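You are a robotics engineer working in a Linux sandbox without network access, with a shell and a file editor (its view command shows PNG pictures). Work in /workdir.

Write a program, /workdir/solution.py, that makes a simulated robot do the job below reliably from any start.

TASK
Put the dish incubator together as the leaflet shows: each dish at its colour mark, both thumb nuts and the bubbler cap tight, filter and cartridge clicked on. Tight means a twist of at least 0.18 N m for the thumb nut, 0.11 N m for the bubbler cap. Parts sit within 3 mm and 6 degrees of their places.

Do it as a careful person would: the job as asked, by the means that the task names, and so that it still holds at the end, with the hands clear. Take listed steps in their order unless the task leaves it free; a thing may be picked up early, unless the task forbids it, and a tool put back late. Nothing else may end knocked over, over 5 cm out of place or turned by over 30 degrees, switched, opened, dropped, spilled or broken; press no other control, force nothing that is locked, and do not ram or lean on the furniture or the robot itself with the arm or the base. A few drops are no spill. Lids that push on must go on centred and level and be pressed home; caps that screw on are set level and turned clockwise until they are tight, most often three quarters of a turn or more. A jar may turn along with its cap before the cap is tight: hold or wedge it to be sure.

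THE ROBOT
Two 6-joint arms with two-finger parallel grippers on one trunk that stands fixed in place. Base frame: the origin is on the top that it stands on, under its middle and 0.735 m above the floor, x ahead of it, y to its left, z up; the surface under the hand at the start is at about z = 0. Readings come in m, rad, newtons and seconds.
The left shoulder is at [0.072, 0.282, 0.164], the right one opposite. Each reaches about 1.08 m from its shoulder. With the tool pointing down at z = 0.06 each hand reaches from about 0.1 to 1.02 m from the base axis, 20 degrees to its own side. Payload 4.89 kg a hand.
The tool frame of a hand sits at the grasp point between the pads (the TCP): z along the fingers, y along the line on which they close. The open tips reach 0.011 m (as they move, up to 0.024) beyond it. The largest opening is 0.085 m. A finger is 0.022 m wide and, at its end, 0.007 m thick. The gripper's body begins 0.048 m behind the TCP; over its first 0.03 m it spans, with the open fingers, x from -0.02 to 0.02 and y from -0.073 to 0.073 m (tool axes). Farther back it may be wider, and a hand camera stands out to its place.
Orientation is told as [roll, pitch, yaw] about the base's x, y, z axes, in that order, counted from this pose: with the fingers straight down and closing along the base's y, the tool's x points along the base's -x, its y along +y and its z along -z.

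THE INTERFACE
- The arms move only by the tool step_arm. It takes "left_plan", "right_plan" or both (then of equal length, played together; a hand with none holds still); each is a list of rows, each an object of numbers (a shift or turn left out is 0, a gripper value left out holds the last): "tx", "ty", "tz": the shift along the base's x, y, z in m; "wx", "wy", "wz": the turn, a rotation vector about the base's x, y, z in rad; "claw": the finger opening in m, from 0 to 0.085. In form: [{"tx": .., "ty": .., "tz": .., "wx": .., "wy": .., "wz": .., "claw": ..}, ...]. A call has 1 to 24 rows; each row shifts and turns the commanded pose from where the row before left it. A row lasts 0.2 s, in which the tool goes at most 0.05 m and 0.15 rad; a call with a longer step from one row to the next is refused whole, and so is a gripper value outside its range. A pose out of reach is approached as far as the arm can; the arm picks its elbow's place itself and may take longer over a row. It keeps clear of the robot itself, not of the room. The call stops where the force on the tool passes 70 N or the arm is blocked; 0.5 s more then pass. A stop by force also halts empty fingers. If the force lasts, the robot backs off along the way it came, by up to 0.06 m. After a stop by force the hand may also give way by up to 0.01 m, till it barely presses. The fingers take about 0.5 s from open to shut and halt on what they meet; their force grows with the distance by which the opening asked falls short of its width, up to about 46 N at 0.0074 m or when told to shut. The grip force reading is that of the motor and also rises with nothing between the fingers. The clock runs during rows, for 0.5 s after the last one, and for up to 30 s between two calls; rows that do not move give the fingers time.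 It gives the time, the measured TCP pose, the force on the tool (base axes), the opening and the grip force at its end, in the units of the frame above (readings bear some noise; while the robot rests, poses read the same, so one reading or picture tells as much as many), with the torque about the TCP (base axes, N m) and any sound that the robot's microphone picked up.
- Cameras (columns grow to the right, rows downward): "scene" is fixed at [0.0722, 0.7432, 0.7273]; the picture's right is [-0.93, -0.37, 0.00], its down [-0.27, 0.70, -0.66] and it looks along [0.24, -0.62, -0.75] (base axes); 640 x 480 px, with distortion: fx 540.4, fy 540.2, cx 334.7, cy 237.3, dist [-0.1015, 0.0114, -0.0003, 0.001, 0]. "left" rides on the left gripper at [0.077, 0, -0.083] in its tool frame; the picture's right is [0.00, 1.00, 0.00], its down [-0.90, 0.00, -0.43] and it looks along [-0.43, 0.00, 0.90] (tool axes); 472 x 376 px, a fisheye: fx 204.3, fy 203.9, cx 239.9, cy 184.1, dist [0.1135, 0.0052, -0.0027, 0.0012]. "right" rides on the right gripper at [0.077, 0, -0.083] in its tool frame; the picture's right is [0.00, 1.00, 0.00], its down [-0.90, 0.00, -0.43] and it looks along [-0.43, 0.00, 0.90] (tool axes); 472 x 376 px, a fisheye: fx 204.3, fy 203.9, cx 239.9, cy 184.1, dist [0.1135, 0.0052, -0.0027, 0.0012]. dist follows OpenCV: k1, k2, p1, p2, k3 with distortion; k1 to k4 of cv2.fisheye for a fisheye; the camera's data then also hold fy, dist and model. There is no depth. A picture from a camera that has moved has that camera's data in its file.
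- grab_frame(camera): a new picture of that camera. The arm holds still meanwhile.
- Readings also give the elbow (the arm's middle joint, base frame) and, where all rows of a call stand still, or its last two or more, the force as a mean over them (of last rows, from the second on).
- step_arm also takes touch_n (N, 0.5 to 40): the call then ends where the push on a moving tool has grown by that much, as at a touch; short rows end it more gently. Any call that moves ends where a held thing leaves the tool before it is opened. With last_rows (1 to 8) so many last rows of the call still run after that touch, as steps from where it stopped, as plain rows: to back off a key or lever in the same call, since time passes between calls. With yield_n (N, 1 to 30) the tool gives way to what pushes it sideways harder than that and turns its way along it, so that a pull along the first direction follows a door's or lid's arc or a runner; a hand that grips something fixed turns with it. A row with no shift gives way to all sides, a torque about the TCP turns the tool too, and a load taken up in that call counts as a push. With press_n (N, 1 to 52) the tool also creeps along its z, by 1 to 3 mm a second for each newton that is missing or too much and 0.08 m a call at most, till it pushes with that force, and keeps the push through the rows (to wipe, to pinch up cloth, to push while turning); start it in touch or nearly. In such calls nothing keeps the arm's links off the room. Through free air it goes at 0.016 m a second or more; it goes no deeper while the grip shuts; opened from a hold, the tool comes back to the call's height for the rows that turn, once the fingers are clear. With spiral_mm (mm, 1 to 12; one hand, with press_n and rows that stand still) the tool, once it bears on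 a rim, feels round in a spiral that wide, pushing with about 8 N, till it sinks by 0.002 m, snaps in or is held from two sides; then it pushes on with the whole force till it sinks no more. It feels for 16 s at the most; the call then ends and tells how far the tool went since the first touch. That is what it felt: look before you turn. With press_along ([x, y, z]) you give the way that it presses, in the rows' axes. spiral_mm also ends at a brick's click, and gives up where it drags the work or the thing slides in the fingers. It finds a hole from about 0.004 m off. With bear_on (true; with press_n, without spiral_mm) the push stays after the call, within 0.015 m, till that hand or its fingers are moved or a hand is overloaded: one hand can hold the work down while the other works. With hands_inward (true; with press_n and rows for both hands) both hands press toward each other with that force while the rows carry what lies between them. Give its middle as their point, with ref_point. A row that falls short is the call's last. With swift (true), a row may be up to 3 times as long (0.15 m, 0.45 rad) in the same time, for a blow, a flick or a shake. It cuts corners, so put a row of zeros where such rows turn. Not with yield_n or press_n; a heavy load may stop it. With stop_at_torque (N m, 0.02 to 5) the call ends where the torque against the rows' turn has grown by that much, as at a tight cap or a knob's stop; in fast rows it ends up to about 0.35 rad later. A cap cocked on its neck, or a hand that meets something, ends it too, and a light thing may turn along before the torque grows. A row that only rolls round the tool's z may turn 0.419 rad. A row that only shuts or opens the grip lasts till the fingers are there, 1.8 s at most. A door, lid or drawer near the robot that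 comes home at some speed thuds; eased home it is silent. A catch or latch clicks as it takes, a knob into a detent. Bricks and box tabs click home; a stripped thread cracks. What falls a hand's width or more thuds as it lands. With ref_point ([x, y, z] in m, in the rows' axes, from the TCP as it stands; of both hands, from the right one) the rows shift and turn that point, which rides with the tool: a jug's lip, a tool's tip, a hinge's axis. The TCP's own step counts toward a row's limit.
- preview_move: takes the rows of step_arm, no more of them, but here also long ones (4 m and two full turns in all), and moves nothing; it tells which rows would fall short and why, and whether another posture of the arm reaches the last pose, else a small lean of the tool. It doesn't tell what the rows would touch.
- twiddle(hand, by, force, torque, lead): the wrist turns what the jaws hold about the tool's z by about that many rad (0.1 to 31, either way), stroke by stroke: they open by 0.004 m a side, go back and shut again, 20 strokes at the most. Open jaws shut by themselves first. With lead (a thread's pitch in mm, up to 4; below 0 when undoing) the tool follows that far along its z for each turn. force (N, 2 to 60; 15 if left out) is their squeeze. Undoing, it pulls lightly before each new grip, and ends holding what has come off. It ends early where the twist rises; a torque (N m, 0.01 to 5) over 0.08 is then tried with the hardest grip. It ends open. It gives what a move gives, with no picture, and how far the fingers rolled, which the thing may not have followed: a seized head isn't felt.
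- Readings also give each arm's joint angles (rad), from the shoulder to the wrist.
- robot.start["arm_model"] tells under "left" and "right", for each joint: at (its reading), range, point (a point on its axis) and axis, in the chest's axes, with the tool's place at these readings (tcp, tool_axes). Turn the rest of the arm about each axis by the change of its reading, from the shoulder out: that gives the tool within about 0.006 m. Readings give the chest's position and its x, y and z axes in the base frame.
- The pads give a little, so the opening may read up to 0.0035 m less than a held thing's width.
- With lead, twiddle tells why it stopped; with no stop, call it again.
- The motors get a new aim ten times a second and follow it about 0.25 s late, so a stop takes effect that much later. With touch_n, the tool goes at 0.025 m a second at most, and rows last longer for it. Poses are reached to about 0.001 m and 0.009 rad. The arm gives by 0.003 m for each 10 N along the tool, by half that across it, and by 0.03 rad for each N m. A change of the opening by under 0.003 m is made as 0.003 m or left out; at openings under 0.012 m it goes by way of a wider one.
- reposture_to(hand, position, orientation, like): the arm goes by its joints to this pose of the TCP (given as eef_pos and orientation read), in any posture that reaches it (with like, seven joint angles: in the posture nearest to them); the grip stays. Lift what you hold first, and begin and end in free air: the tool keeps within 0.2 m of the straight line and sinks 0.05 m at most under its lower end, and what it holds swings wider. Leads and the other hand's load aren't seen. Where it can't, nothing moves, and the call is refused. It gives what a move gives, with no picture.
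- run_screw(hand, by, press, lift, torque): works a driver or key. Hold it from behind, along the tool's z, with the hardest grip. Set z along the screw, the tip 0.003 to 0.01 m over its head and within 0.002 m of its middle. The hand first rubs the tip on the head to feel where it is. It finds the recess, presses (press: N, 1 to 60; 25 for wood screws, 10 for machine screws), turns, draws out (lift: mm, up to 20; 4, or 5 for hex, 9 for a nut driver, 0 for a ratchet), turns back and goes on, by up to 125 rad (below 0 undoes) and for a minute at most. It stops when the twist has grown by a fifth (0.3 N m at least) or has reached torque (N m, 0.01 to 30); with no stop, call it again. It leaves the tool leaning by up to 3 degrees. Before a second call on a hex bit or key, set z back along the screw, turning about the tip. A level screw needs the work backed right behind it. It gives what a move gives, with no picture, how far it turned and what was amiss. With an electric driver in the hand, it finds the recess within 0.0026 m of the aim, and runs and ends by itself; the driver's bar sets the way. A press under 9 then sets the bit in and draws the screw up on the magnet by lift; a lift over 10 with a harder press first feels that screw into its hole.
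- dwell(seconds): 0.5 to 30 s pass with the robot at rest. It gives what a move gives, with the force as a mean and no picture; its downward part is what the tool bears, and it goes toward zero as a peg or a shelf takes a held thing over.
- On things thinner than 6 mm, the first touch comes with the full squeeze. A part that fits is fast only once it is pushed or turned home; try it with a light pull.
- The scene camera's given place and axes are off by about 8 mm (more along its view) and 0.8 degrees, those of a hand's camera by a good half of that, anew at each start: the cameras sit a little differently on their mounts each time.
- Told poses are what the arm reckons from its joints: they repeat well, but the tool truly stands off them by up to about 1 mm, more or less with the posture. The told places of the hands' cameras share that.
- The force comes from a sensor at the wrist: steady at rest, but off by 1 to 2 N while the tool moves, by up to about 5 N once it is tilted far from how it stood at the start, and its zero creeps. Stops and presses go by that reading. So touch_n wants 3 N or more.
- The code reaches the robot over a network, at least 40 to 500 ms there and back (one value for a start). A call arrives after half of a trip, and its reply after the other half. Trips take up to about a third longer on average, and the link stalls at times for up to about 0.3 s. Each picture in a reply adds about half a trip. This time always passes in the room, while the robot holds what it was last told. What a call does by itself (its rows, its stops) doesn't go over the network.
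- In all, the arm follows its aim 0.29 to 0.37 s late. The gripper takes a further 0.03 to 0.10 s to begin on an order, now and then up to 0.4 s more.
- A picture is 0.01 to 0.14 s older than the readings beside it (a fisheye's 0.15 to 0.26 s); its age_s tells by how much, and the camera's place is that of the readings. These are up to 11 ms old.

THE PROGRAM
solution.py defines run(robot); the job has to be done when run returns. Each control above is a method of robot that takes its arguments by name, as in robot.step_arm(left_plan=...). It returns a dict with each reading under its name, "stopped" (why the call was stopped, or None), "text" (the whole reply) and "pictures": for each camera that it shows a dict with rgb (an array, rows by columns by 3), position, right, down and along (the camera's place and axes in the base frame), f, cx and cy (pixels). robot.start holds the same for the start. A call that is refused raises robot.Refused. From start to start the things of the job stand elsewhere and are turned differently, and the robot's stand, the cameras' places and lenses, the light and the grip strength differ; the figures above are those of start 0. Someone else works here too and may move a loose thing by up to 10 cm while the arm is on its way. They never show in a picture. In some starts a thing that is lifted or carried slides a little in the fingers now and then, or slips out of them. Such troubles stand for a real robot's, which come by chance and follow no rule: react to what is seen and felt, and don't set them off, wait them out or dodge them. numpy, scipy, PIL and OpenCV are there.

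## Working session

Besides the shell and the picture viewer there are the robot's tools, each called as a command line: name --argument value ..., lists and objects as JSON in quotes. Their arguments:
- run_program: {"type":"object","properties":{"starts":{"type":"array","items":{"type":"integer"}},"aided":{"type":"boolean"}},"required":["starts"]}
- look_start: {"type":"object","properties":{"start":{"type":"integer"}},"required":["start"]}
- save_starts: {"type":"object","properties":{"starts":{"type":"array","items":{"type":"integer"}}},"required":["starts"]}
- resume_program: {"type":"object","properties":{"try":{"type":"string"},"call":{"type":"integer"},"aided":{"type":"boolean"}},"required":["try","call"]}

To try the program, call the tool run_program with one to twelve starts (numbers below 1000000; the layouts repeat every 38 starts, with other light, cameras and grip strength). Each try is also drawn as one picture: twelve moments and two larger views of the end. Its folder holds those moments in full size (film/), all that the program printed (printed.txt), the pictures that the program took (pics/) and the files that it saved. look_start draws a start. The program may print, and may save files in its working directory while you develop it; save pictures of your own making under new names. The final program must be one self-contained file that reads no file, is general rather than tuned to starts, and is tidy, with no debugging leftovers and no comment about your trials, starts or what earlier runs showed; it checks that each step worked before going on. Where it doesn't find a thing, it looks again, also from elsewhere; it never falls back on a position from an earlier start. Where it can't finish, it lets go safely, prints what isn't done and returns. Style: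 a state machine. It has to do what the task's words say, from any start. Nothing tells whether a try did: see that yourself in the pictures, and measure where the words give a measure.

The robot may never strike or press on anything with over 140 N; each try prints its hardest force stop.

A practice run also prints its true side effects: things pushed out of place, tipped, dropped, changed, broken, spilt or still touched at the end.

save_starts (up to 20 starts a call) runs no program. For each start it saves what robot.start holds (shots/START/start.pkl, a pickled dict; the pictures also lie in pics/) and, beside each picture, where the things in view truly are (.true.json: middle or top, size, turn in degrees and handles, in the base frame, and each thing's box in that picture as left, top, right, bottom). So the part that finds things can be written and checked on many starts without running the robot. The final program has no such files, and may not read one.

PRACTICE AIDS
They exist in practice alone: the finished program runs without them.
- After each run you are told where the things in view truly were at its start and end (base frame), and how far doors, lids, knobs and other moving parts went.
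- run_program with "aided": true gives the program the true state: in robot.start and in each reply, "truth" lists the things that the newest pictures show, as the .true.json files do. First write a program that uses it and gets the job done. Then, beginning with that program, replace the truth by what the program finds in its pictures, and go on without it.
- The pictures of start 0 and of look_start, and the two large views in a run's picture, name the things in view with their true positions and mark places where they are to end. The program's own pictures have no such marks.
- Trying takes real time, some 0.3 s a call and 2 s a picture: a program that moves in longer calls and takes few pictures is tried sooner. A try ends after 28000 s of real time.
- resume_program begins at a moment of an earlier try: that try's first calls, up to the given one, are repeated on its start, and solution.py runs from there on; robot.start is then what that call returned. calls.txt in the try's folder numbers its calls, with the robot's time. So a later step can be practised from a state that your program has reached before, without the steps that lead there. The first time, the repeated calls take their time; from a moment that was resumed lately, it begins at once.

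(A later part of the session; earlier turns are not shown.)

```bash
cd /workdir && cat src/p5_world.py
```

```text
# ---------------------------------------------------------------- the bench, ways over it and grasps

CRUISE, MARGIN, SLACK = 0.09, 0.02, 6 * MM
LEAST_GAP, ROOMY = 1 * MM, 2.2 * MM
LEANS = np.array([0, 15, 30, 45, 60, 75, 90]) * DEG


def distance_to(view, part, pose):
    return length(view.eye - carry(pose, part.shown[0].centre))


class Item:
    """A part of the kit where it was last seen, and the view that showed it there."""

    def __init__(self, part, pose, view=None):
        self.part, self.pose, self.seated = part, pose, False
        self.seen_in(view)

    def seen_in(self, view):
        self.view, self.distance = view, distance_to(view, self.part, self.pose) if view else np.inf

    @property
    def key(self):
        """The middle of the solid that it is known by."""
        return carry(self.pose, self.part.shown[0].centre)

    @property
    def tipped(self):
        """How far it has fallen over; 0 while it more or less stands."""
        return tilt(self.pose) if tilt(self.pose) > (30 if self.part.can_lie else 60) * DEG else 0

    @property
    def perched(self):
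        """Whether it is a flat part that leans on something, so that its tilt is unsure."""
        leans = not self.part.can_lie and not self.tipped and tilt(self.pose) > 2 * DEG
        return leans and self.pose[2, 3] > BOARD_TOP + 2 * MM


@dataclass
class Stance:
    """Where the hand stands to take or leave an item, and how much room it has there."""

    cost: float
    gap: float
    opening: float
    tool: np.ndarray


@dataclass
class Grasp:
    """How an arm takes an item and sets it down. hold is the item's pose in the tool's frame."""

    arm: Arm
    item: Item
    handle: Handle
    hold: np.ndarray
    pick: Stance = None
    place: Stance = None
    aside: bool = False
    in_reach: bool = True
    slid: float = 0.0

    @property
    def margin(self):
        """The room to leave round the load. What is only put aside may hang askew."""
        return MARGIN + 0.25 * self.item.part.bound * self.aside


class World:
    """All that the arms have to keep clear of."""

    def __init__(self, arms):
        self.arms, self.items = arms, []
        self.bumps = []  # tool poses at which a hand met something
        self.upset = set()  # parts that may have fallen
        self.base = self.bench = None
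        self.leaflet_shift = 0.0

    def other(self, arm):
        return self.arms[1 - self.arms.index(arm)]

    def on_base(self, place, height=0.0, yaw=0.0):
        """A pose on the incubator, from a place in mm."""
        return self.base @ rigid((place[0] * MM, place[1] * MM, height), turn(yaw * Z))

    def missing(self):
        """The parts of the kit whose places are not known."""
        parts = list(KIT)
        for item in self.items:
            parts.remove(item.part)
        return parts

    def loose(self, part):
        """The items of this part to be set next: any on the incubator, else the level and well seen ones first."""
        items = [item for item in self.items if item.part is part and not item.seated]
        items = [item for item in items if self.floor(item.key) > BASE_TOP / 2] or items
        return sorted(items, key=lambda item: (tilt(item.pose) > 3 * DEG, item.distance))

    def tips(self, part):
        """The tilts at which the part may rest on a level face."""
        return np.array([0, *[90] * part.can_lie, *part.falls * (part in self.upset)]) * DEG

    def slants(self, part):
        """The tilts at which the part is looked for: once it has been missed, it may lean on something."""
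        leans = [17] if part is BOTTLE else [] if part.can_lie else [22, 40]
        return np.r_[self.tips(part), np.array(leans * (part in self.upset)) * DEG]

    def tops(self):
        """The level faces that something may rest on, the highest first: height, solid and pose."""
        faces = [(item.part.solids[-1], item.pose) for item in self.items if item.seated and item.part.sides == 2]
        faces += [(HOUSING, self.base), (BOARD, self.bench), (TABLE, self.bench)]
        tops = [(carry(pose, solid.centre)[2] + solid.half[2], solid, pose) for solid, pose in faces]
        return sorted(tops, key=lambda top: -top[0])

    def floor(self, point):
        """The height of the face under this point."""
        return next((height for height, solid, pose in self.tops()
                     if solid.distance(carry(inverse(pose), (*point[:2], height - MM))) <= 6 * MM), 0)

    def obstacles(self, without=None):
        fixed = [(BASE, self.base), *((thing, self.bench) for thing in (BENCH, *FIXTURES))]
        return fixed + [(item.part, item.pose) for item in self.items if item is not without]

    @property
    def leaflet(self):
        return self.bench @ shifted(LEAFLET_POSE, self.leaflet_shift * Y)

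    def surroundings(self):
        return [(LEAFLET, self.leaflet), (WALLS, self.bench), (MAST, np.eye(4))]

    @staticmethod
    def gaps(points, obstacles, radius=0.0, far=0.06):
        """For each obstacle, its distance from the nearest point, up to far."""
        found = np.full(len(obstacles), far)
        radius = np.broadcast_to(radius, len(points))
        for index, (thing, pose) in enumerate(obstacles):
            offset = points - carry(pose, thing.middle)
            near = np.einsum("ij,ij->i", offset, offset) < (thing.bound + radius + far) ** 2
            if near.any():
                found[index] = min(far, (thing.distance(carry(inverse(pose), points[near])) - radius[near]).min())
        return found

    def arm_room(self, arm, tool, points=None):
        """Room, less a margin, from the arm's limits, from itself, the resting arm and the surroundings.

        The margin is smallest at the finger tips.
        """
        inner, outer, room = arm.links(tool)
        if room < 0:
            return room
        points = carry(tool, hand_points(0.0)) if points is None else points
        hand = np.c_[points, -10 * MM * ramp(length(points - tool[:3, 3]), 0.06, 0.04)][::5]
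        other = self.other(arm)
        other_hand = beads(other.rest[:3, 3], carry(other.rest, (0.03, 0, -0.1)), 0.08, 2)
        moving = np.vstack([hand, outer])
        return min(room, gap_between(hand, inner) - 0.03,
                   gap_between(moving, np.vstack([*other.links(other.rest)[:2], other_hand])) - 0.012,
                   self.gaps(moving[:, :3], self.surroundings(), moving[:, 3]).min() - 0.012,
                   self.gaps(outer[:, :3], self.obstacles(), outer[:, 3]).min() - 0.015)

    def load_room(self, load, tool):
        """Room, less a margin, between what the hand carries and the arms' links."""
        if not load:
            return np.inf
        other, skin = self.other(load.arm), carry(tool @ load.hold, load.item.part.skin[::3])
        links = np.vstack([load.arm.links(tool)[0], *other.links(other.rest)[:2]])
        return gap_between(np.c_[skin, np.full(len(skin), MARGIN)], links)

    def is_free(self, arm, tool, opening, load=None, slack=0.0):
        """Whether the hand, and what it carries, is well clear of everything at this pose."""
        points, margin = carry(tool, hand_points(round(opening, 3))), MARGIN
        if load:
            points, margin = np.vstack([points, carry(tool @ load.hold, load.item.part.skin)]), load.margin
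        clear = points[:, 2].min() > CRUISE and self.gaps(points, self.obstacles(load and load.item)).min() > margin
        return clear and min(self.arm_room(arm, tool, points), self.load_room(load, tool)) >= -slack

    def way_out(self, arm, pose, ahead):
        """The roomiest way forward to this x: from between the arm's foot and the mast, or off a wall."""
        way = [pose]
        while way[-1][0, 3] < ahead:
            options = [shifted(way[-1], np.array([20, aside, 0]) * MM) for aside in (0, -6, 6, -15, 15)]
            way.append(max(options, key=lambda tool: self.arm_room(arm, tool)))
        return way

    def routes(self, arm, start, goal, opening, load=None, slack=0.0):
        """Free ways that go straight up, across and straight down: the lowest one of each shape."""
        def free(way, within):
            return all(self.is_free(arm, tool, opening, load, within) for tool in way)

        def passable(way):
            return all(min(self.arm_room(arm, tool), self.load_room(load, tool)) > -5 * MM - slack / 2 for tool in way)

        ceilings = sorted({0.3, max(0.3, start[2, 3], goal[2, 3])})
        for ahead, elbow_room in [(-1, arm.ELBOW_ROOM), (0.24, arm.ELBOW_ROOM), (0.36, arm.ELBOW_ROOM), (-1, 0)]:
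            for ceiling, height in itertools.product(ceilings, np.arange(0.11, 0.42, 0.02)):
                above = [rigid((*pose[:2, 3], np.clip(pose[2, 3], height, max(height, ceiling))), pose[:3, :3])
                         for pose in (start, goal)]
                up, down = line(start, above[0]), line(above[1], goal)
                if free(above, 2 * slack) and passable(up + down):
                    out, back = (self.way_out(arm, pose, ahead) for pose in above)
                    across = out[1:] + arm.sweep(out[-1], back[-1], elbow_room) + back[-2::-1]
                    if free(across, slack):
                        yield up + across + down
                        break

    def all_routes(self, arm, goal, opening, load=None):
        """Free ways from where the arm is: direct or with a halt over the board, then with narrower margins."""
        halts = [self.on_base((ahead, -aside * arm.mirror), 0.25)[:3, 3] for ahead in (60, 150) for aside in (150, 0)]
        for slack in (0, SLACK):
            yield from self.routes(arm, arm.pose, goal, opening, load, slack)
            for point in halts:
                halt = rigid(point, attitude(arm.pan(rigid(point, DOWN))))
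                for first in self.routes(arm, arm.pose, halt, opening, load, slack):
                    yield from (first + second for second in self.routes(arm, halt, goal, opening, load, slack))

    def vantage(self, arm, point, yaws, heights, asides=(0,)):
        """Ways to the first free pose at which the arm's camera is over this point, or this far aside."""
        for height, yaw, aside in itertools.product(heights, yaws, asides):
            axes = attitude(yaw)
            tool = rigid((*(point - axes @ (0.75 * LENS + aside * Y))[:2], height), axes)
            in_sight = gap_between(beads(carry(tool, LENS), point, 0.02, 8), arm.links(tool)[0]) > 0
            ways = self.routes(arm, arm.pose, tool, WIDE_OPEN)
            first = in_sight and self.is_free(arm, tool, WIDE_OPEN) and next(ways, None)
            if first:
                return itertools.chain([first], ways)
        return ()

    def stance(self, grasp, gripping, slack=0.0):
        """How the hand stands round its item at this pose, with the best opening; None without room."""
        arm, width, tool = grasp.arm, grasp.handle.width, gripping @ inverse(grasp.hold)
        shut, others = carry(tool, hand_points(width)), self.obstacles(grasp.item)
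        if arm.links(tool)[2] < -3 * slack or self.gaps(shut, others, far=0.01).min() < LEAST_GAP - slack:
            return None
        room = min(self.arm_room(arm, shifted(tool, rise * Z), shut + rise * Z) for rise in (0, HOVER, 2 * HOVER))
        if room < -3 * slack:
            return None
        roll = abs(wrap(yaw_and_lean(tool)[0] - arm.pan(tool)))
        bumps = sum(np.allclose(tool, bump, atol=(0.2, 0.2, 0.2, 5 * MM)) for bump in self.bumps)
        awkward, options = 0.3 * np.exp(-room / 0.01) + 0.03 * roll + abs(tool[2, 1]) + 2 * bumps, []
        for play in (10 * MM, 6.5 * MM, 4 * MM, 2.5 * MM):
            opening = round(min(width + 2 * play, WIDE_OPEN), 3)
            points = carry(tool, hand_points(opening))
            points = points[points[:, 2] < 0.17]
            column = np.vstack([points + rise * Z for rise in (0, 0.012, 0.025, 0.045)])
            gaps = self.gaps(column, [*others, (grasp.item.part, gripping)], far=0.02)
            if gaps.min() > LEAST_GAP - slack:
                cost = np.exp(-gaps / (4 * MM)).sum() + awkward
                options.append(Stance(cost, LEAST_GAP if bumps else gaps.min(), opening, tool))
            if gaps[:-1].min() > 2 * MM + play:
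                break
        return min(options, key=lambda option: option.cost, default=None)

    def best_stance(self, grasp, pose, most_lean=78 * DEG):
        """Of the turns about the item's axis that look alike, the one at which the hand stands best."""
        count, options = grasp.item.part.sides or 18, []
        if count > 4 and tilt(pose) > 10 * DEG:
            pose = rigid(pose[:3, 3], level_across(pose[:3, 2]))
        for angle in np.arange(count) * 2 * np.pi / count:
            gripping = pose @ rigid(rotation=turn(angle * Z))
            tool = gripping @ inverse(grasp.hold)
            if abs(tool[2, 1]) < 0.3 and angle_between(tool[:3, 2], -Z) < most_lean:
                options.append(self.stance(grasp, gripping))
        return min(filter(None, options), key=lambda option: option.cost, default=None)

    def picks(self, item, handle, arms, size, slide):
        """The grasps by which the item can be lifted, with the hand leaning off its axis by this much."""
        for arm, lean in itertools.product(arms, {size, -size}):
            grasp = Grasp(arm, item, handle, handle.hold(lean, item.tipped, slide))
            grasp.pick = self.best_stance(grasp, item.pose, (53 if item.tipped else 62) * DEG)
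            if grasp.pick:
                yield grasp

    def grasps(self, item, goal, arms):
        """Ways to take the item and set it upright at goal: the roomy and upright ones first."""
        def cost(grasp):
            return grasp.pick.cost + grasp.place.cost + 0.3 * arms.index(grasp.arm)

        tipped, tight = item.tipped, []
        slides = (0, 5 * MM, 9 * MM, -5 * MM) if tipped else (0, 2 * MM)
        for slide, size in itertools.product(slides, sorted(LEANS, key=lambda size: max(size, abs(tipped - size)))):
            found = []
            for grasp in self.picks(item, item.part.handle, arms, size, slide):
                grasp.place = self.best_stance(grasp, goal)
                if grasp.place:
                    (found if min(grasp.pick.gap, grasp.place.gap) > ROOMY else tight).append(grasp)
            yield from sorted(found, key=cost)
        yield from sorted(tight, key=cost)

    def detours(self, item, goal, arms):
        """Ways to move the item to a free spot; with a goal, to one from which it can be taken there.

        An item that is upside down is first turned onto its side.
        """
        part = item.part
        handles = [part.handle, *(part.spares if 0 < item.tipped < UPTURNED or not part.can_lie else ())]
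        picks = [grasp for handle in handles for size, slide in handle.variants(item.tipped)
                 for grasp in self.picks(item, handle, arms, size, slide)]
        picks.sort(key=lambda grasp: (grasp.pick.gap < ROOMY, grasp.pick.cost + 2 * grasp.pick.tool[2, 2]))
        if item.tipped > UPTURNED:
            picks, goal = [grasp for grasp in picks if grasp.hold[2, 2] < -np.cos(item.tipped - 25 * DEG)], None
        return self.asides(item, picks, goal) if picks else ()

    def asides(self, item, picks, goal):
        """The best of these grasps that are within reach, each time with a free spot as the place."""
        lies, near = item.pose, item.key if goal is None else (item.key + goal[:3, 3]) / 2
        for spot in itertools.islice(self.spots(item, near), 120):
            for grasp in [grasp for grasp in picks if grasp.in_reach][:8]:
                grasp.place, grasp.aside = self.best_stance(grasp, spot, 62 * DEG), True
                if grasp.place:
                    item.pose = spot
                    onward = goal is None or any(each.pick.gap > ROOMY for each in self.grasps(item, goal, self.arms))
                    item.pose = lies
                    if onward:
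                        yield grasp
                    break

    def clearings(self, item, goal, arms):
        """Ways to move a loose neighbour that keeps the hands off the item."""
        items = self.items
        for other in items:
            if other is not item and not other.seated and length(other.key - item.key) < 0.16:
                self.items = [each for each in items if each is not other]
                helps = any(self.grasps(item, goal, arms))
                self.items = items
                if helps:
                    yield from self.detours(other, None, arms)

    def ways(self, items, goal, arms):
        """All grasps that get one of these items nearer to goal, the direct ones first."""
        for plan, item in itertools.product((self.grasps, self.detours, self.clearings), items):
            if not (item.perched and plan == self.grasps):
                yield from plan(item, goal, arms)

    def spots(self, item, near):
        """Poses in which the item could rest, clear of all else, on the board or the table."""
        part, others = item.part, self.obstacles(item)[:1] + self.obstacles(item)[2:] + self.surroundings()
        yaws = () if part is CAP else (0, 90) if part.sides == 2 else (0,)
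        rotations = [self.base[:3, :3] @ turn(yaw * DEG * Z) for yaw in yaws]
        if part is CAP or item.tipped:
            tip = (60 if part in (NUT, FILTER) else 90) * DEG  # on their rims they could fall either way
            rotations += [turn(yaw * DEG * Z) @ turn(tip * X) for yaw in range(0, 360, 45)]
        grid = itertools.product(np.arange(-200, 201, 40) * MM, np.arange(-480, 481, 40) * MM, [0])
        for point in sorted(carry(self.bench, list(grid)), key=lambda point: length(point - near)):
            for rotation in rotations:
                skin = (part.skin - part.middle) @ rotation.T + point
                floors = {self.floor(corner) for corner in skin[::9] + 0.5 * (skin[::9] - point)}
                if len(floors) == 1 and point[0] > 0.15 and length((point - item.key)[:2]) > 0.05:
                    rise = (max(floors) + 1 * MM - skin[:, 2].min()) * Z
                    if self.gaps(skin + rise, others).min() > 0.035:
                        yield rigid(point + rise - rotation @ part.middle, rotation)
```

```bash
cd /workdir && cat src/p3_vision.py; cat t39.py; cat t60.py
```

```text
# ---------------------------------------------------------------- pictures

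CLEAR_PAINTS = ("glass", "water")
BLENDS_WITH = {"black": ("hand", "mat"), "water": ("board",)}
VIVID_PAINTS = (*COLOURS, "pink", "black", "water")


def ramp(value, low, high):
    return np.clip((value - low) / (high - low), 0, 1)


def likeness(paint, colours, sheen=0.0):
    """How far white-balanced colours look like this paint, from 0 to 1. A sheen makes a paint look paler."""
    red, green, blue = np.moveaxis(colours, -1, 0)
    top, low = colours.max(-1), colours.min(-1)
    scale = top + 0.06
    depth = scale - sheen * low
    if paint == "red":
        return ramp((red - np.maximum(green, blue)) / depth, 0.28, 0.42)
    if paint == "green":
        return ramp((green - np.maximum(red, blue)) / depth, 0.10, 0.22)
    if paint == "blue":
        return ramp((blue - red) / depth, 0.25, 0.40) * ramp((blue - green) / depth, 0.08, 0.18)
    if paint == "yellow":
        return ramp((np.minimum(red, green) - blue) / depth, 0.17, 0.30)
    if paint == "pink":
        return ramp((red - green) / depth, 0.08, 0.16) * ramp(blue - green, -0.02, 0.02) * ramp(low / scale, 0.5, 0.6)
    tint = (blue - red) / scale
    if paint == "black":
        cast = (top - low) / scale + 0.45 * np.minimum(tint, 0)  # lamps may turn it brownish
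        grey = ramp(top, 0.55, 0.42) * ramp(cast, 0.13, 0.07)
        shining = ramp(top - sheen, 0.55, 0.42) * ramp(cast, 0.07, 0.04)
        return np.maximum.reduce([ramp(top, 0.2, 0.12), grey, shining])
    if paint == "water":
        return ramp(top, 0.3, 0.4) * ramp(tint, 0.05, 0.11) * ramp(tint, 0.45, 0.35)
    if paint == "board":
        return ramp(top, 0.2, 0.3) * ramp(tint, 0.04, 0.09)
    if paint == "mat":
        return ramp(top, 0.62, 0.45) * ramp(top - low, 0.16, 0.09)
    if paint == "white":
        return ramp(top, 0.3, 0.5) * ramp(tint, 0.12, 0.05) * ramp((top - low) / scale, 0.25, 0.15)
    return ramp(top, 0.3, 0.5) * ramp(tint, -0.04, 0.0) * ramp((top - low) / scale, 0.42, 0.32)


class Camera:
    """What has been learnt about a hand's camera: its mount's error and its white."""

    def __init__(self):
        self.error = np.zeros(9)  # shift, turn, then scale and centre of the lens
        self.white = None


class View:
    """One picture from a hand's camera."""

    def __init__(self, picture, camera, tool, opening, body=np.zeros((0, 4))):
        self.picture, self.camera, self.tool, self.body = picture, camera, tool, body
        axes = np.array([picture["right"], picture["down"], picture["along"]], float).T
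        self.told = rigid(picture["position"], turn(rotvec(axes)))
        self.fingers = [(solid, tool) for solid in finger_solids(opening)]
        rgb = np.asarray(picture["rgb"], np.float32)
        if camera.white is None:
            camera.white = self.bench_white(rgb)
        self.image = rgb / camera.white
        self.recalibrate()

    @staticmethod
    def bench_white(rgb):
        pixels = rgb[:len(rgb) // 2].reshape(-1, 3)
        level = pixels.min(1)
        low, high = np.percentile(level, [72, 92])
        return np.median(pixels[(level >= low) & (level <= high)], axis=0).astype(np.float32)

    def recalibrate(self):
        error, picture = self.camera.error, self.picture
        self.pose = self.told @ rigid(error[:3], turn(error[3:6]))
        self.eye = self.pose[:3, 3]
        self.focal = np.array([picture["f"], picture["fy"]]) * (1 + error[6])
        self.middle = np.array([picture["cx"], picture["cy"]]) - 0.5 + error[7:9] * picture["f"]

    def bend(self, angle):
        return angle * np.polyval([*self.picture["dist"][::-1], 1], angle ** 2)

    def project(self, points):
        local = (points - self.eye) @ self.pose[:3, :3]
        off_axis = length(local[..., :2]) + 1e-12
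        bent = self.bend(np.arctan2(off_axis, local[..., 2]))
        return local[..., :2] * (bent / off_axis)[..., None] * self.focal + self.middle

    def ray(self, pixels):
        flat = (pixels - self.middle) / self.focal
        angles = np.linspace(0, 1.4, 200)
        angle = np.interp(length(flat), self.bend(angles), angles)[..., None]
        return np.concatenate([unit(flat) * np.sin(angle), np.cos(angle)], -1) @ self.pose[:3, :3].T

    def at_height(self, pixels, height):
        rays = self.ray(pixels)
        return self.eye + rays * ((height - self.eye[2]) / np.minimum(rays[..., 2:], -0.05))

    def in_frame(self, pixels, margin=4):
        size = np.array(self.image.shape[1::-1])
        inside = ((pixels > margin) & (pixels < size - 1 - margin)).all(-1)
        return inside & (length(pixels - self.middle) < 0.51 * size[0] - margin)

    def colours(self, pixels):
        grid = pixels.reshape(len(pixels), -1, 2).astype(np.float32)
        sampled = cv2.remap(self.image, grid, None, cv2.INTER_CUBIC, borderMode=cv2.BORDER_REPLICATE)
        return sampled.reshape(*pixels.shape[:-1], 3)

    def paint_at(self, paint, points, sheen=0.0):
        return likeness(paint, self.colours(self.project(points)), sheen)

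    def behind(self, points, screens):
        hidden = np.zeros(len(points), bool)
        for solid, pose in screens:
            back = inverse(pose)
            hidden |= solid.hides(carry(back, points), carry(back, self.eye))
        return hidden

    def sees(self, points, screens=()):
        """Which points are in the picture and not behind the fingers or a screen."""
        return self.in_frame(self.project(points)) & ~self.behind(points, [*self.fingers, *screens])

    def blends(self, points, paint, screens):
        """Which points are seen against something of this paint."""
        alike = (paint, *BLENDS_WITH.get(paint, ()))
        backdrop = [screen for screen in [*self.fingers, *screens] if screen[0].paint in alike]
        return self.behind(2 * points - self.eye, backdrop)

    def off_sight_line(self, points, target):
        """How far points are from the line between the eye and target."""
        way, offsets = target - self.eye, points - self.eye
        return length(offsets - np.clip(offsets @ way / (way @ way), 0, 1)[..., None] * way)

    def may_matter(self, screen, part, pose):
        """Whether a screen may be in front of the part or right behind it."""
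        solid, place = screen
        gap = self.off_sight_line(carry(place, solid.centre), 2 * carry(pose, part.middle) - self.eye)
        return gap < 1.5 * part.bound + length(solid.half)

    def shows_robot_at(self, point):
        return (self.off_sight_line(self.body[:, :3], point) < self.body[:, 3]).any()


# ---------------------------------------------------------------- fitting models to pictures

PIXEL_NOISE = 0.8


class Edges:
    """A model's edge points in one view, each matched with an edge of the picture."""

    def __init__(self, solids, pose, view, reach, screens=()):
        eye = carry(inverse(pose), view.eye)
        groups = [solid.edges(eye) for solid in solids]
        owner = np.repeat(np.arange(len(solids)), [len(group) for group in groups])
        rows = np.vstack(groups)
        lifted = rows[:, :3] + 0.1 * MM * unit(eye - rows[:, :3])
        due = np.where(rows[:, 9], 0.1, np.where(rows[:, 10], 0.7, 1.0))
        for index, solid in enumerate(solids):
            if solid.paint == "glass":
                due[owner == index] *= 0.4
            if solid.paint not in CLEAR_PAINTS:
                due[(owner != index) & solid.hides(lifted, eye)] = 0
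        seen = (due > 0) & view.sees(carry(pose, lifted), screens)
        beside = carry(pose, rows[:, :3] + 2 * MM * unit(rows[:, 6:9]))
        for index, solid in enumerate(solids):
            outline = seen & (owner == index) & ~rows[:, 9:].any(1)
            if solid.paint in VIVID_PAINTS and outline.any():
                own = [(other, pose) for other in solids if other is not solid and other.paint == solid.paint]
                due[outline] *= ~view.blends(beside[outline], solid.paint, [*screens, *own])
        seen &= due > 0
        self.view, self.owner, self.local = view, owner[seen], rows[seen, :3]
        self.due, self.due_hidden, self.leak = due[seen], due[~seen].sum(), 0
        self.normal, self.target, self.weight = np.zeros((0, 2)), np.zeros((0, 2)), np.zeros(0)
        if seen.any():
            self.match(solids, pose, rows[seen], reach)

    def match(self, solids, pose, rows, reach):
        """Search across each edge for the nearest step out of the solid's paint."""
        view = self.view
        pixels = view.project(carry(pose, self.local))
        tangent = unit(view.project(carry(pose, self.local + 0.1 * MM * rows[:, 3:6])) - pixels)
        outward = view.project(carry(pose, self.local + 0.1 * MM * rows[:, 6:9])) - pixels
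        normal = tangent[:, ::-1] * (1, -1)
        normal *= np.sign((normal * outward).sum(1) + 1e-12)[:, None]
        pad = 4
        steps = np.arange(-round(2 * reach) - pad, round(2 * reach) + pad + 1) / 2
        line = pixels[:, None] + steps[:, None] * normal[:, None]
        profile = sum(view.colours(line + side * tangent[:, None]) for side in (-0.8, 0, 0.8)) / 3
        slope, level = length(np.gradient(profile ** 2, axis=1)), profile.mean((1, 2))[:, None]
        contrast = np.tanh(length(profile[:, :-2 * pad] - profile[:, 2 * pad:]) / (0.07 + 0.12 * level))
        like = np.zeros_like(slope)
        for index in np.unique(self.owner):
            solid, own = solids[index], self.owner == index
            sheen = solid.sheen * ramp(np.percentile(profile[own, 0].min(-1), 75), 0.37, 0.63)
            like[own] = likeness(solid.paint, profile[own], sheen)
            if solid.paint == "water":
                tint = cv2.blur((profile[own, :, 2] - profile[own, :, 0]) / level[own], (5, 1))
                slope[own] = -np.gradient(tint, axis=1)
                contrast[own] = ramp(tint[:, :-2 * pad] - tint[:, 2 * pad:], 0.01, 0.09)
        inner, outer = like[:, :-2 * pad], like[:, 2 * pad:]
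        before, peak, after = (slope[:, pad + k:slope.shape[1] - pad + k] for k in (-1, 0, 1))
        crease, hole = rows[:, 9:10] > 0, rows[:, 10:11] > 0
        vivid = np.array([solid.paint in VIVID_PAINTS for solid in solids])[self.owner, None] & ~crease & ~hole
        scale = np.abs(profile).max(-1) + 0.06
        black = np.array([solid.paint == "black" for solid in solids])[self.owner, None]
        shade = np.log(scale) + 3 * black * (profile[..., 2] - profile[..., 0]) / scale  # the board is bluer
        more_paint = outer * ramp(shade[:, 2 * pad:] - shade[:, :-2 * pad], 0.45, 0.25)
        merit = contrast * inner * np.where(crease, outer, np.where(vivid, 1 - 0.8 * more_paint, 1 - 0.4 * outer))
        self.leak = (like[:, -1] * ramp(shade[:, -1] - shade[:, 0], 0.45, 0.25)) @ vivid[:, 0]
        merit *= (peak >= before) & (peak > after)
        steps = steps[pad:-pad]
        best = np.arange(len(rows)), (merit * np.exp(-0.5 * (steps / reach) ** 2)).argmax(1)
        curve = np.minimum(before - 2 * peak + after, -1e-9)[best]
        offset = steps[best[1]] + np.clip(0.25 * (before - after)[best] / curve, -0.25, 0.25)
        self.normal, self.target, self.weight = normal, pixels + offset[:, None] * normal, merit[best]

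    def misses(self, pose):
        """Distances in pixels from the model's edge points to their matches."""
        return ((self.view.project(carry(pose, self.local)) - self.target) * self.normal).sum(1)


def solve_step(misses, weight, offset, sigma, scale):
    """One robust Gauss-Newton step on offset, which is expected to be within sigma of zero."""
    now = misses(offset)
    slopes = np.stack([misses(offset + 1e-5 * axis) - now for axis in np.eye(len(offset))], 1) / 1e-5
    weight = weight / (1 + (now / scale) ** 2) / PIXEL_NOISE ** 2
    information = slopes.T @ (slopes * weight[:, None]) + np.diag(sigma ** -2.0)
    return offset - np.linalg.solve(information, slopes.T @ (weight * now) + offset / sigma ** 2)


def fit(solids, pose, views, sigma, reaches=(6, 4, 3, 2, 1.5, 1.5), screens=(), frame=np.eye(3)):
    """Move a model onto its edges in the views. Returns its pose and the share of edges matched.

    sigma tells how sure the given pose is: three shifts and three turns along frame's axes.
    With nine more values, the error of the views' camera is fitted as well.
    """
    pivot, camera = carry(pose, solids[0].centre), views[0].camera
    known_error = camera.error

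    def moved(offset):
        if len(offset) > 6:
            camera.error = known_error + offset[6:]
            for view in views:
                view.recalibrate()
        return rigid(pivot + frame @ offset[:3], turn(frame @ offset[3:6])) @ shifted(pose, -pivot)

    def misses(offset):
        placed = moved(offset)
        return np.concatenate([edges.misses(placed) for edges in found])

    offset = np.zeros(len(sigma))
    for reach in reaches:
        found = [Edges(solids, moved(offset), view, reach, screens) for view in views]
        weight = np.concatenate([edges.weight for edges in found])
        if len(weight) < 8:
            return pose, 0.0
        for scale in (reach / 2, reach / 4):
            offset = solve_step(misses, weight, offset, np.asarray(sigma), scale)
    due, hidden = np.concatenate([edges.due for edges in found]), sum(edges.due_hidden for edges in found)
    matched = due @ (weight * np.exp(-0.5 * (misses(offset) / PIXEL_NOISE) ** 2)) - sum(edges.leak for edges in found)
    return moved(offset), min(matched / due.sum(), (matched + 0.4 * hidden) / (due.sum() + hidden))


def appearance(part, pose, view, screens):
    """How much of the part's near side is in sight, and how much of that has the part's paints."""
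    eye, facing, seen, painted = carry(inverse(pose), view.eye), 0, 1e-9, 0
    for solid in part.looks(pose):
        points, normals = part.skins[solid]
        points = points + 0.1 * MM * normals
        weight = np.maximum((unit(eye - points) * normals).sum(1), 0) ** 2
        for other in part.looks(pose):
            if other is not solid and other.paint != "glass":
                weight[other.hides(points, eye)] = 0
        points = carry(pose, points)
        facing += weight.sum()
        weight *= view.sees(points, screens)
        seen += weight.sum()
        painted += weight @ view.paint_at(solid.paint, points, solid.sheen)
    return seen / facing, painted / seen
# search regression for given parts: t39.py 'nut|cartridge' RUNGLOB [stride]
from rv import *
import sys,re,collections
from multiprocessing import Pool
pat=sys.argv[1]; parts=[p for n,p in NAMES.items() if re.search(pat,n)]
def one(f):
    r,n=f.split('/')[1],int(f[-7:-4]); v,w,e=state(r,n)
    if w.bench is None or not e.marks or v.label in('deliver','survey'): return []
    T=[t for t in v.truth if NAMES.get(t['name']) in parts and t['centre'][2]<.06 and length(v.eye-t['centre'])<.4 and v.sees(np.array([t['centre']]))[0]]
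    if not T: return []
    w.items=[i for i in w.items if i.seated or i.part not in parts]; old=list(w.items); m=w.missing; w.missing=lambda:[p for p in m() if p in parts]
    e.search([v]); out=[]; new=[i for i in w.items if i not in old]; used=set()
    for i in new:
        c=[(length(carry(i.pose,Z*t['size'][2]/2)-t['centre']),k,t) for k,t in enumerate(v.truth) if NAMES.get(t['name']) is i.part]
        d,k,t=min(c,key=lambda a:a[0]) if c else (1,0,None)
        kind='false' if d>.02 else 'good' if d<.005+.02*max(0,length(v.eye-t['centre'])-.2) and abs(tilt(i.pose)/DEG-t['tilt'])<20 else 'off'
        if d<.02: used.add(id(t))
        out.append((i.part.name,kind,r,n,v.label,vs(i.part,i.pose,v.truth)))
    out+=[(NAMES[t['name']].name,'missed',r,n,v.label,'%.2f'%length(v.eye-t['centre'])) for t in T if id(t) not in used]
    return out
if __name__=='__main__':
    F=sorted(glob.glob('runs/%s*/v*.pkl'%sys.argv[2]))[::int(sys.argv[3])]
    R=sum(Pool(2).map(one,F,1),[]); print(sorted(collections.Counter(r[:2] for r in R).items())); pickle.dump(R,open('/tmp/t39.pkl','wb'))
    if len(sys.argv)>4:
        for r in R:
            if re.search(sys.argv[4],r[1]): print(*r)
# refine regression with upset forced: t60.py 'plate|dish|cover' RUNGLOB stride
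from rv import *
import sys,re
from multiprocessing import Pool
def one(f):
    r,n='/workdir/'+os.path.dirname(f),int(f[-7:-4]); v=getview(r,n)
    if v.label not in('inspect','approach') or not re.search(sys.argv[1],v.x['part']) or not v.truth: return []
    out=[]
    for up in (0,1):
        v,w,e=state(r,n); part=BYNAME[v.x['part']]
        if up: w.upset.add(part)
        its=w.loose(part)
        if not its: return []
        it=min(its,key=lambda i:distance_to(v,part,i.pose)); ea=it.view
        e.observe(v); its=w.loose(part)
        if not its: return []
        it=min(its,key=lambda i:distance_to(v,part,i.pose)); ok=e.refine(it,v,ea)
        c=[(length(carry(it.pose,Z*t['size'][2]/2)-t['centre']),abs(tilt(it.pose)/DEG-t['tilt'])) for t in v.truth if NAMES.get(t['name']) is part]
        if not c: return []
        d,a=min(c); out.append((part.name.split()[-1],up,'fail' if not ok else 'good' if d<.0025 and a<3 else 'off',f[5:],v.label,vs(part,it.pose,v.truth)))
    return out
if __name__=='__main__':
    F=sorted(glob.glob('runs/%s*/v*.pkl'%sys.argv[2]))[::int(sys.argv[3])]
    R=sum(Pool(2).map(one,F,1),[]); print(sorted(collections.Counter(r[:3] for r in R).items()))
    for r in R:
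        if r[2]!='good': print(*r)
```

```bash
cd /workdir && export OMP_NUM_THREADS=1 && time python3 t39.py 'nut|cartridge' '04[67]' 7 false
```

```text
[(('cartridge', 'good'), 58), (('cartridge', 'missed'), 10), (('cartridge', 'off'), 2), (('thumb nut', 'false'), 10), (('thumb nut', 'good'), 71), (('thumb nut', 'missed'), 3), (('thumb nut', 'off'), 3)]
thumb nut false 046_start184 27 approach err[-48.5  66.2   5.5] tilt 90/0
thumb nut false 046_start184 34 approach err[89.4 16.  -0. ] tilt 0/0
thumb nut false 046_start196 25 check err[-26.2 371.4  45.4] tilt 90/0
thumb nut false 046_start196 25 check err[ 67.2 377.3  39.9] tilt 0/0
thumb nut false 047_start219 16 inspect err[ 73.5 306.7  44.4] tilt 90/10
thumb nut false 047_start219 16 inspect err[94.  52.3  5.5] tilt 90/0
thumb nut false 047_start219 30 check err[-37.4 368.   45.4] tilt 78/10
thumb nut false 047_start219 30 check err[ 37.6 376.9  44.4] tilt 90/10
thumb nut false 047_start219 51 seek err[85.6 34.4  5.5] tilt 90/0
thumb nut false 047_start219 65 approach err[ 59.9 100.2  -0. ] tilt 0/0
real	2m1.111s
user	3m41.402s
sys	0m1.059s
```

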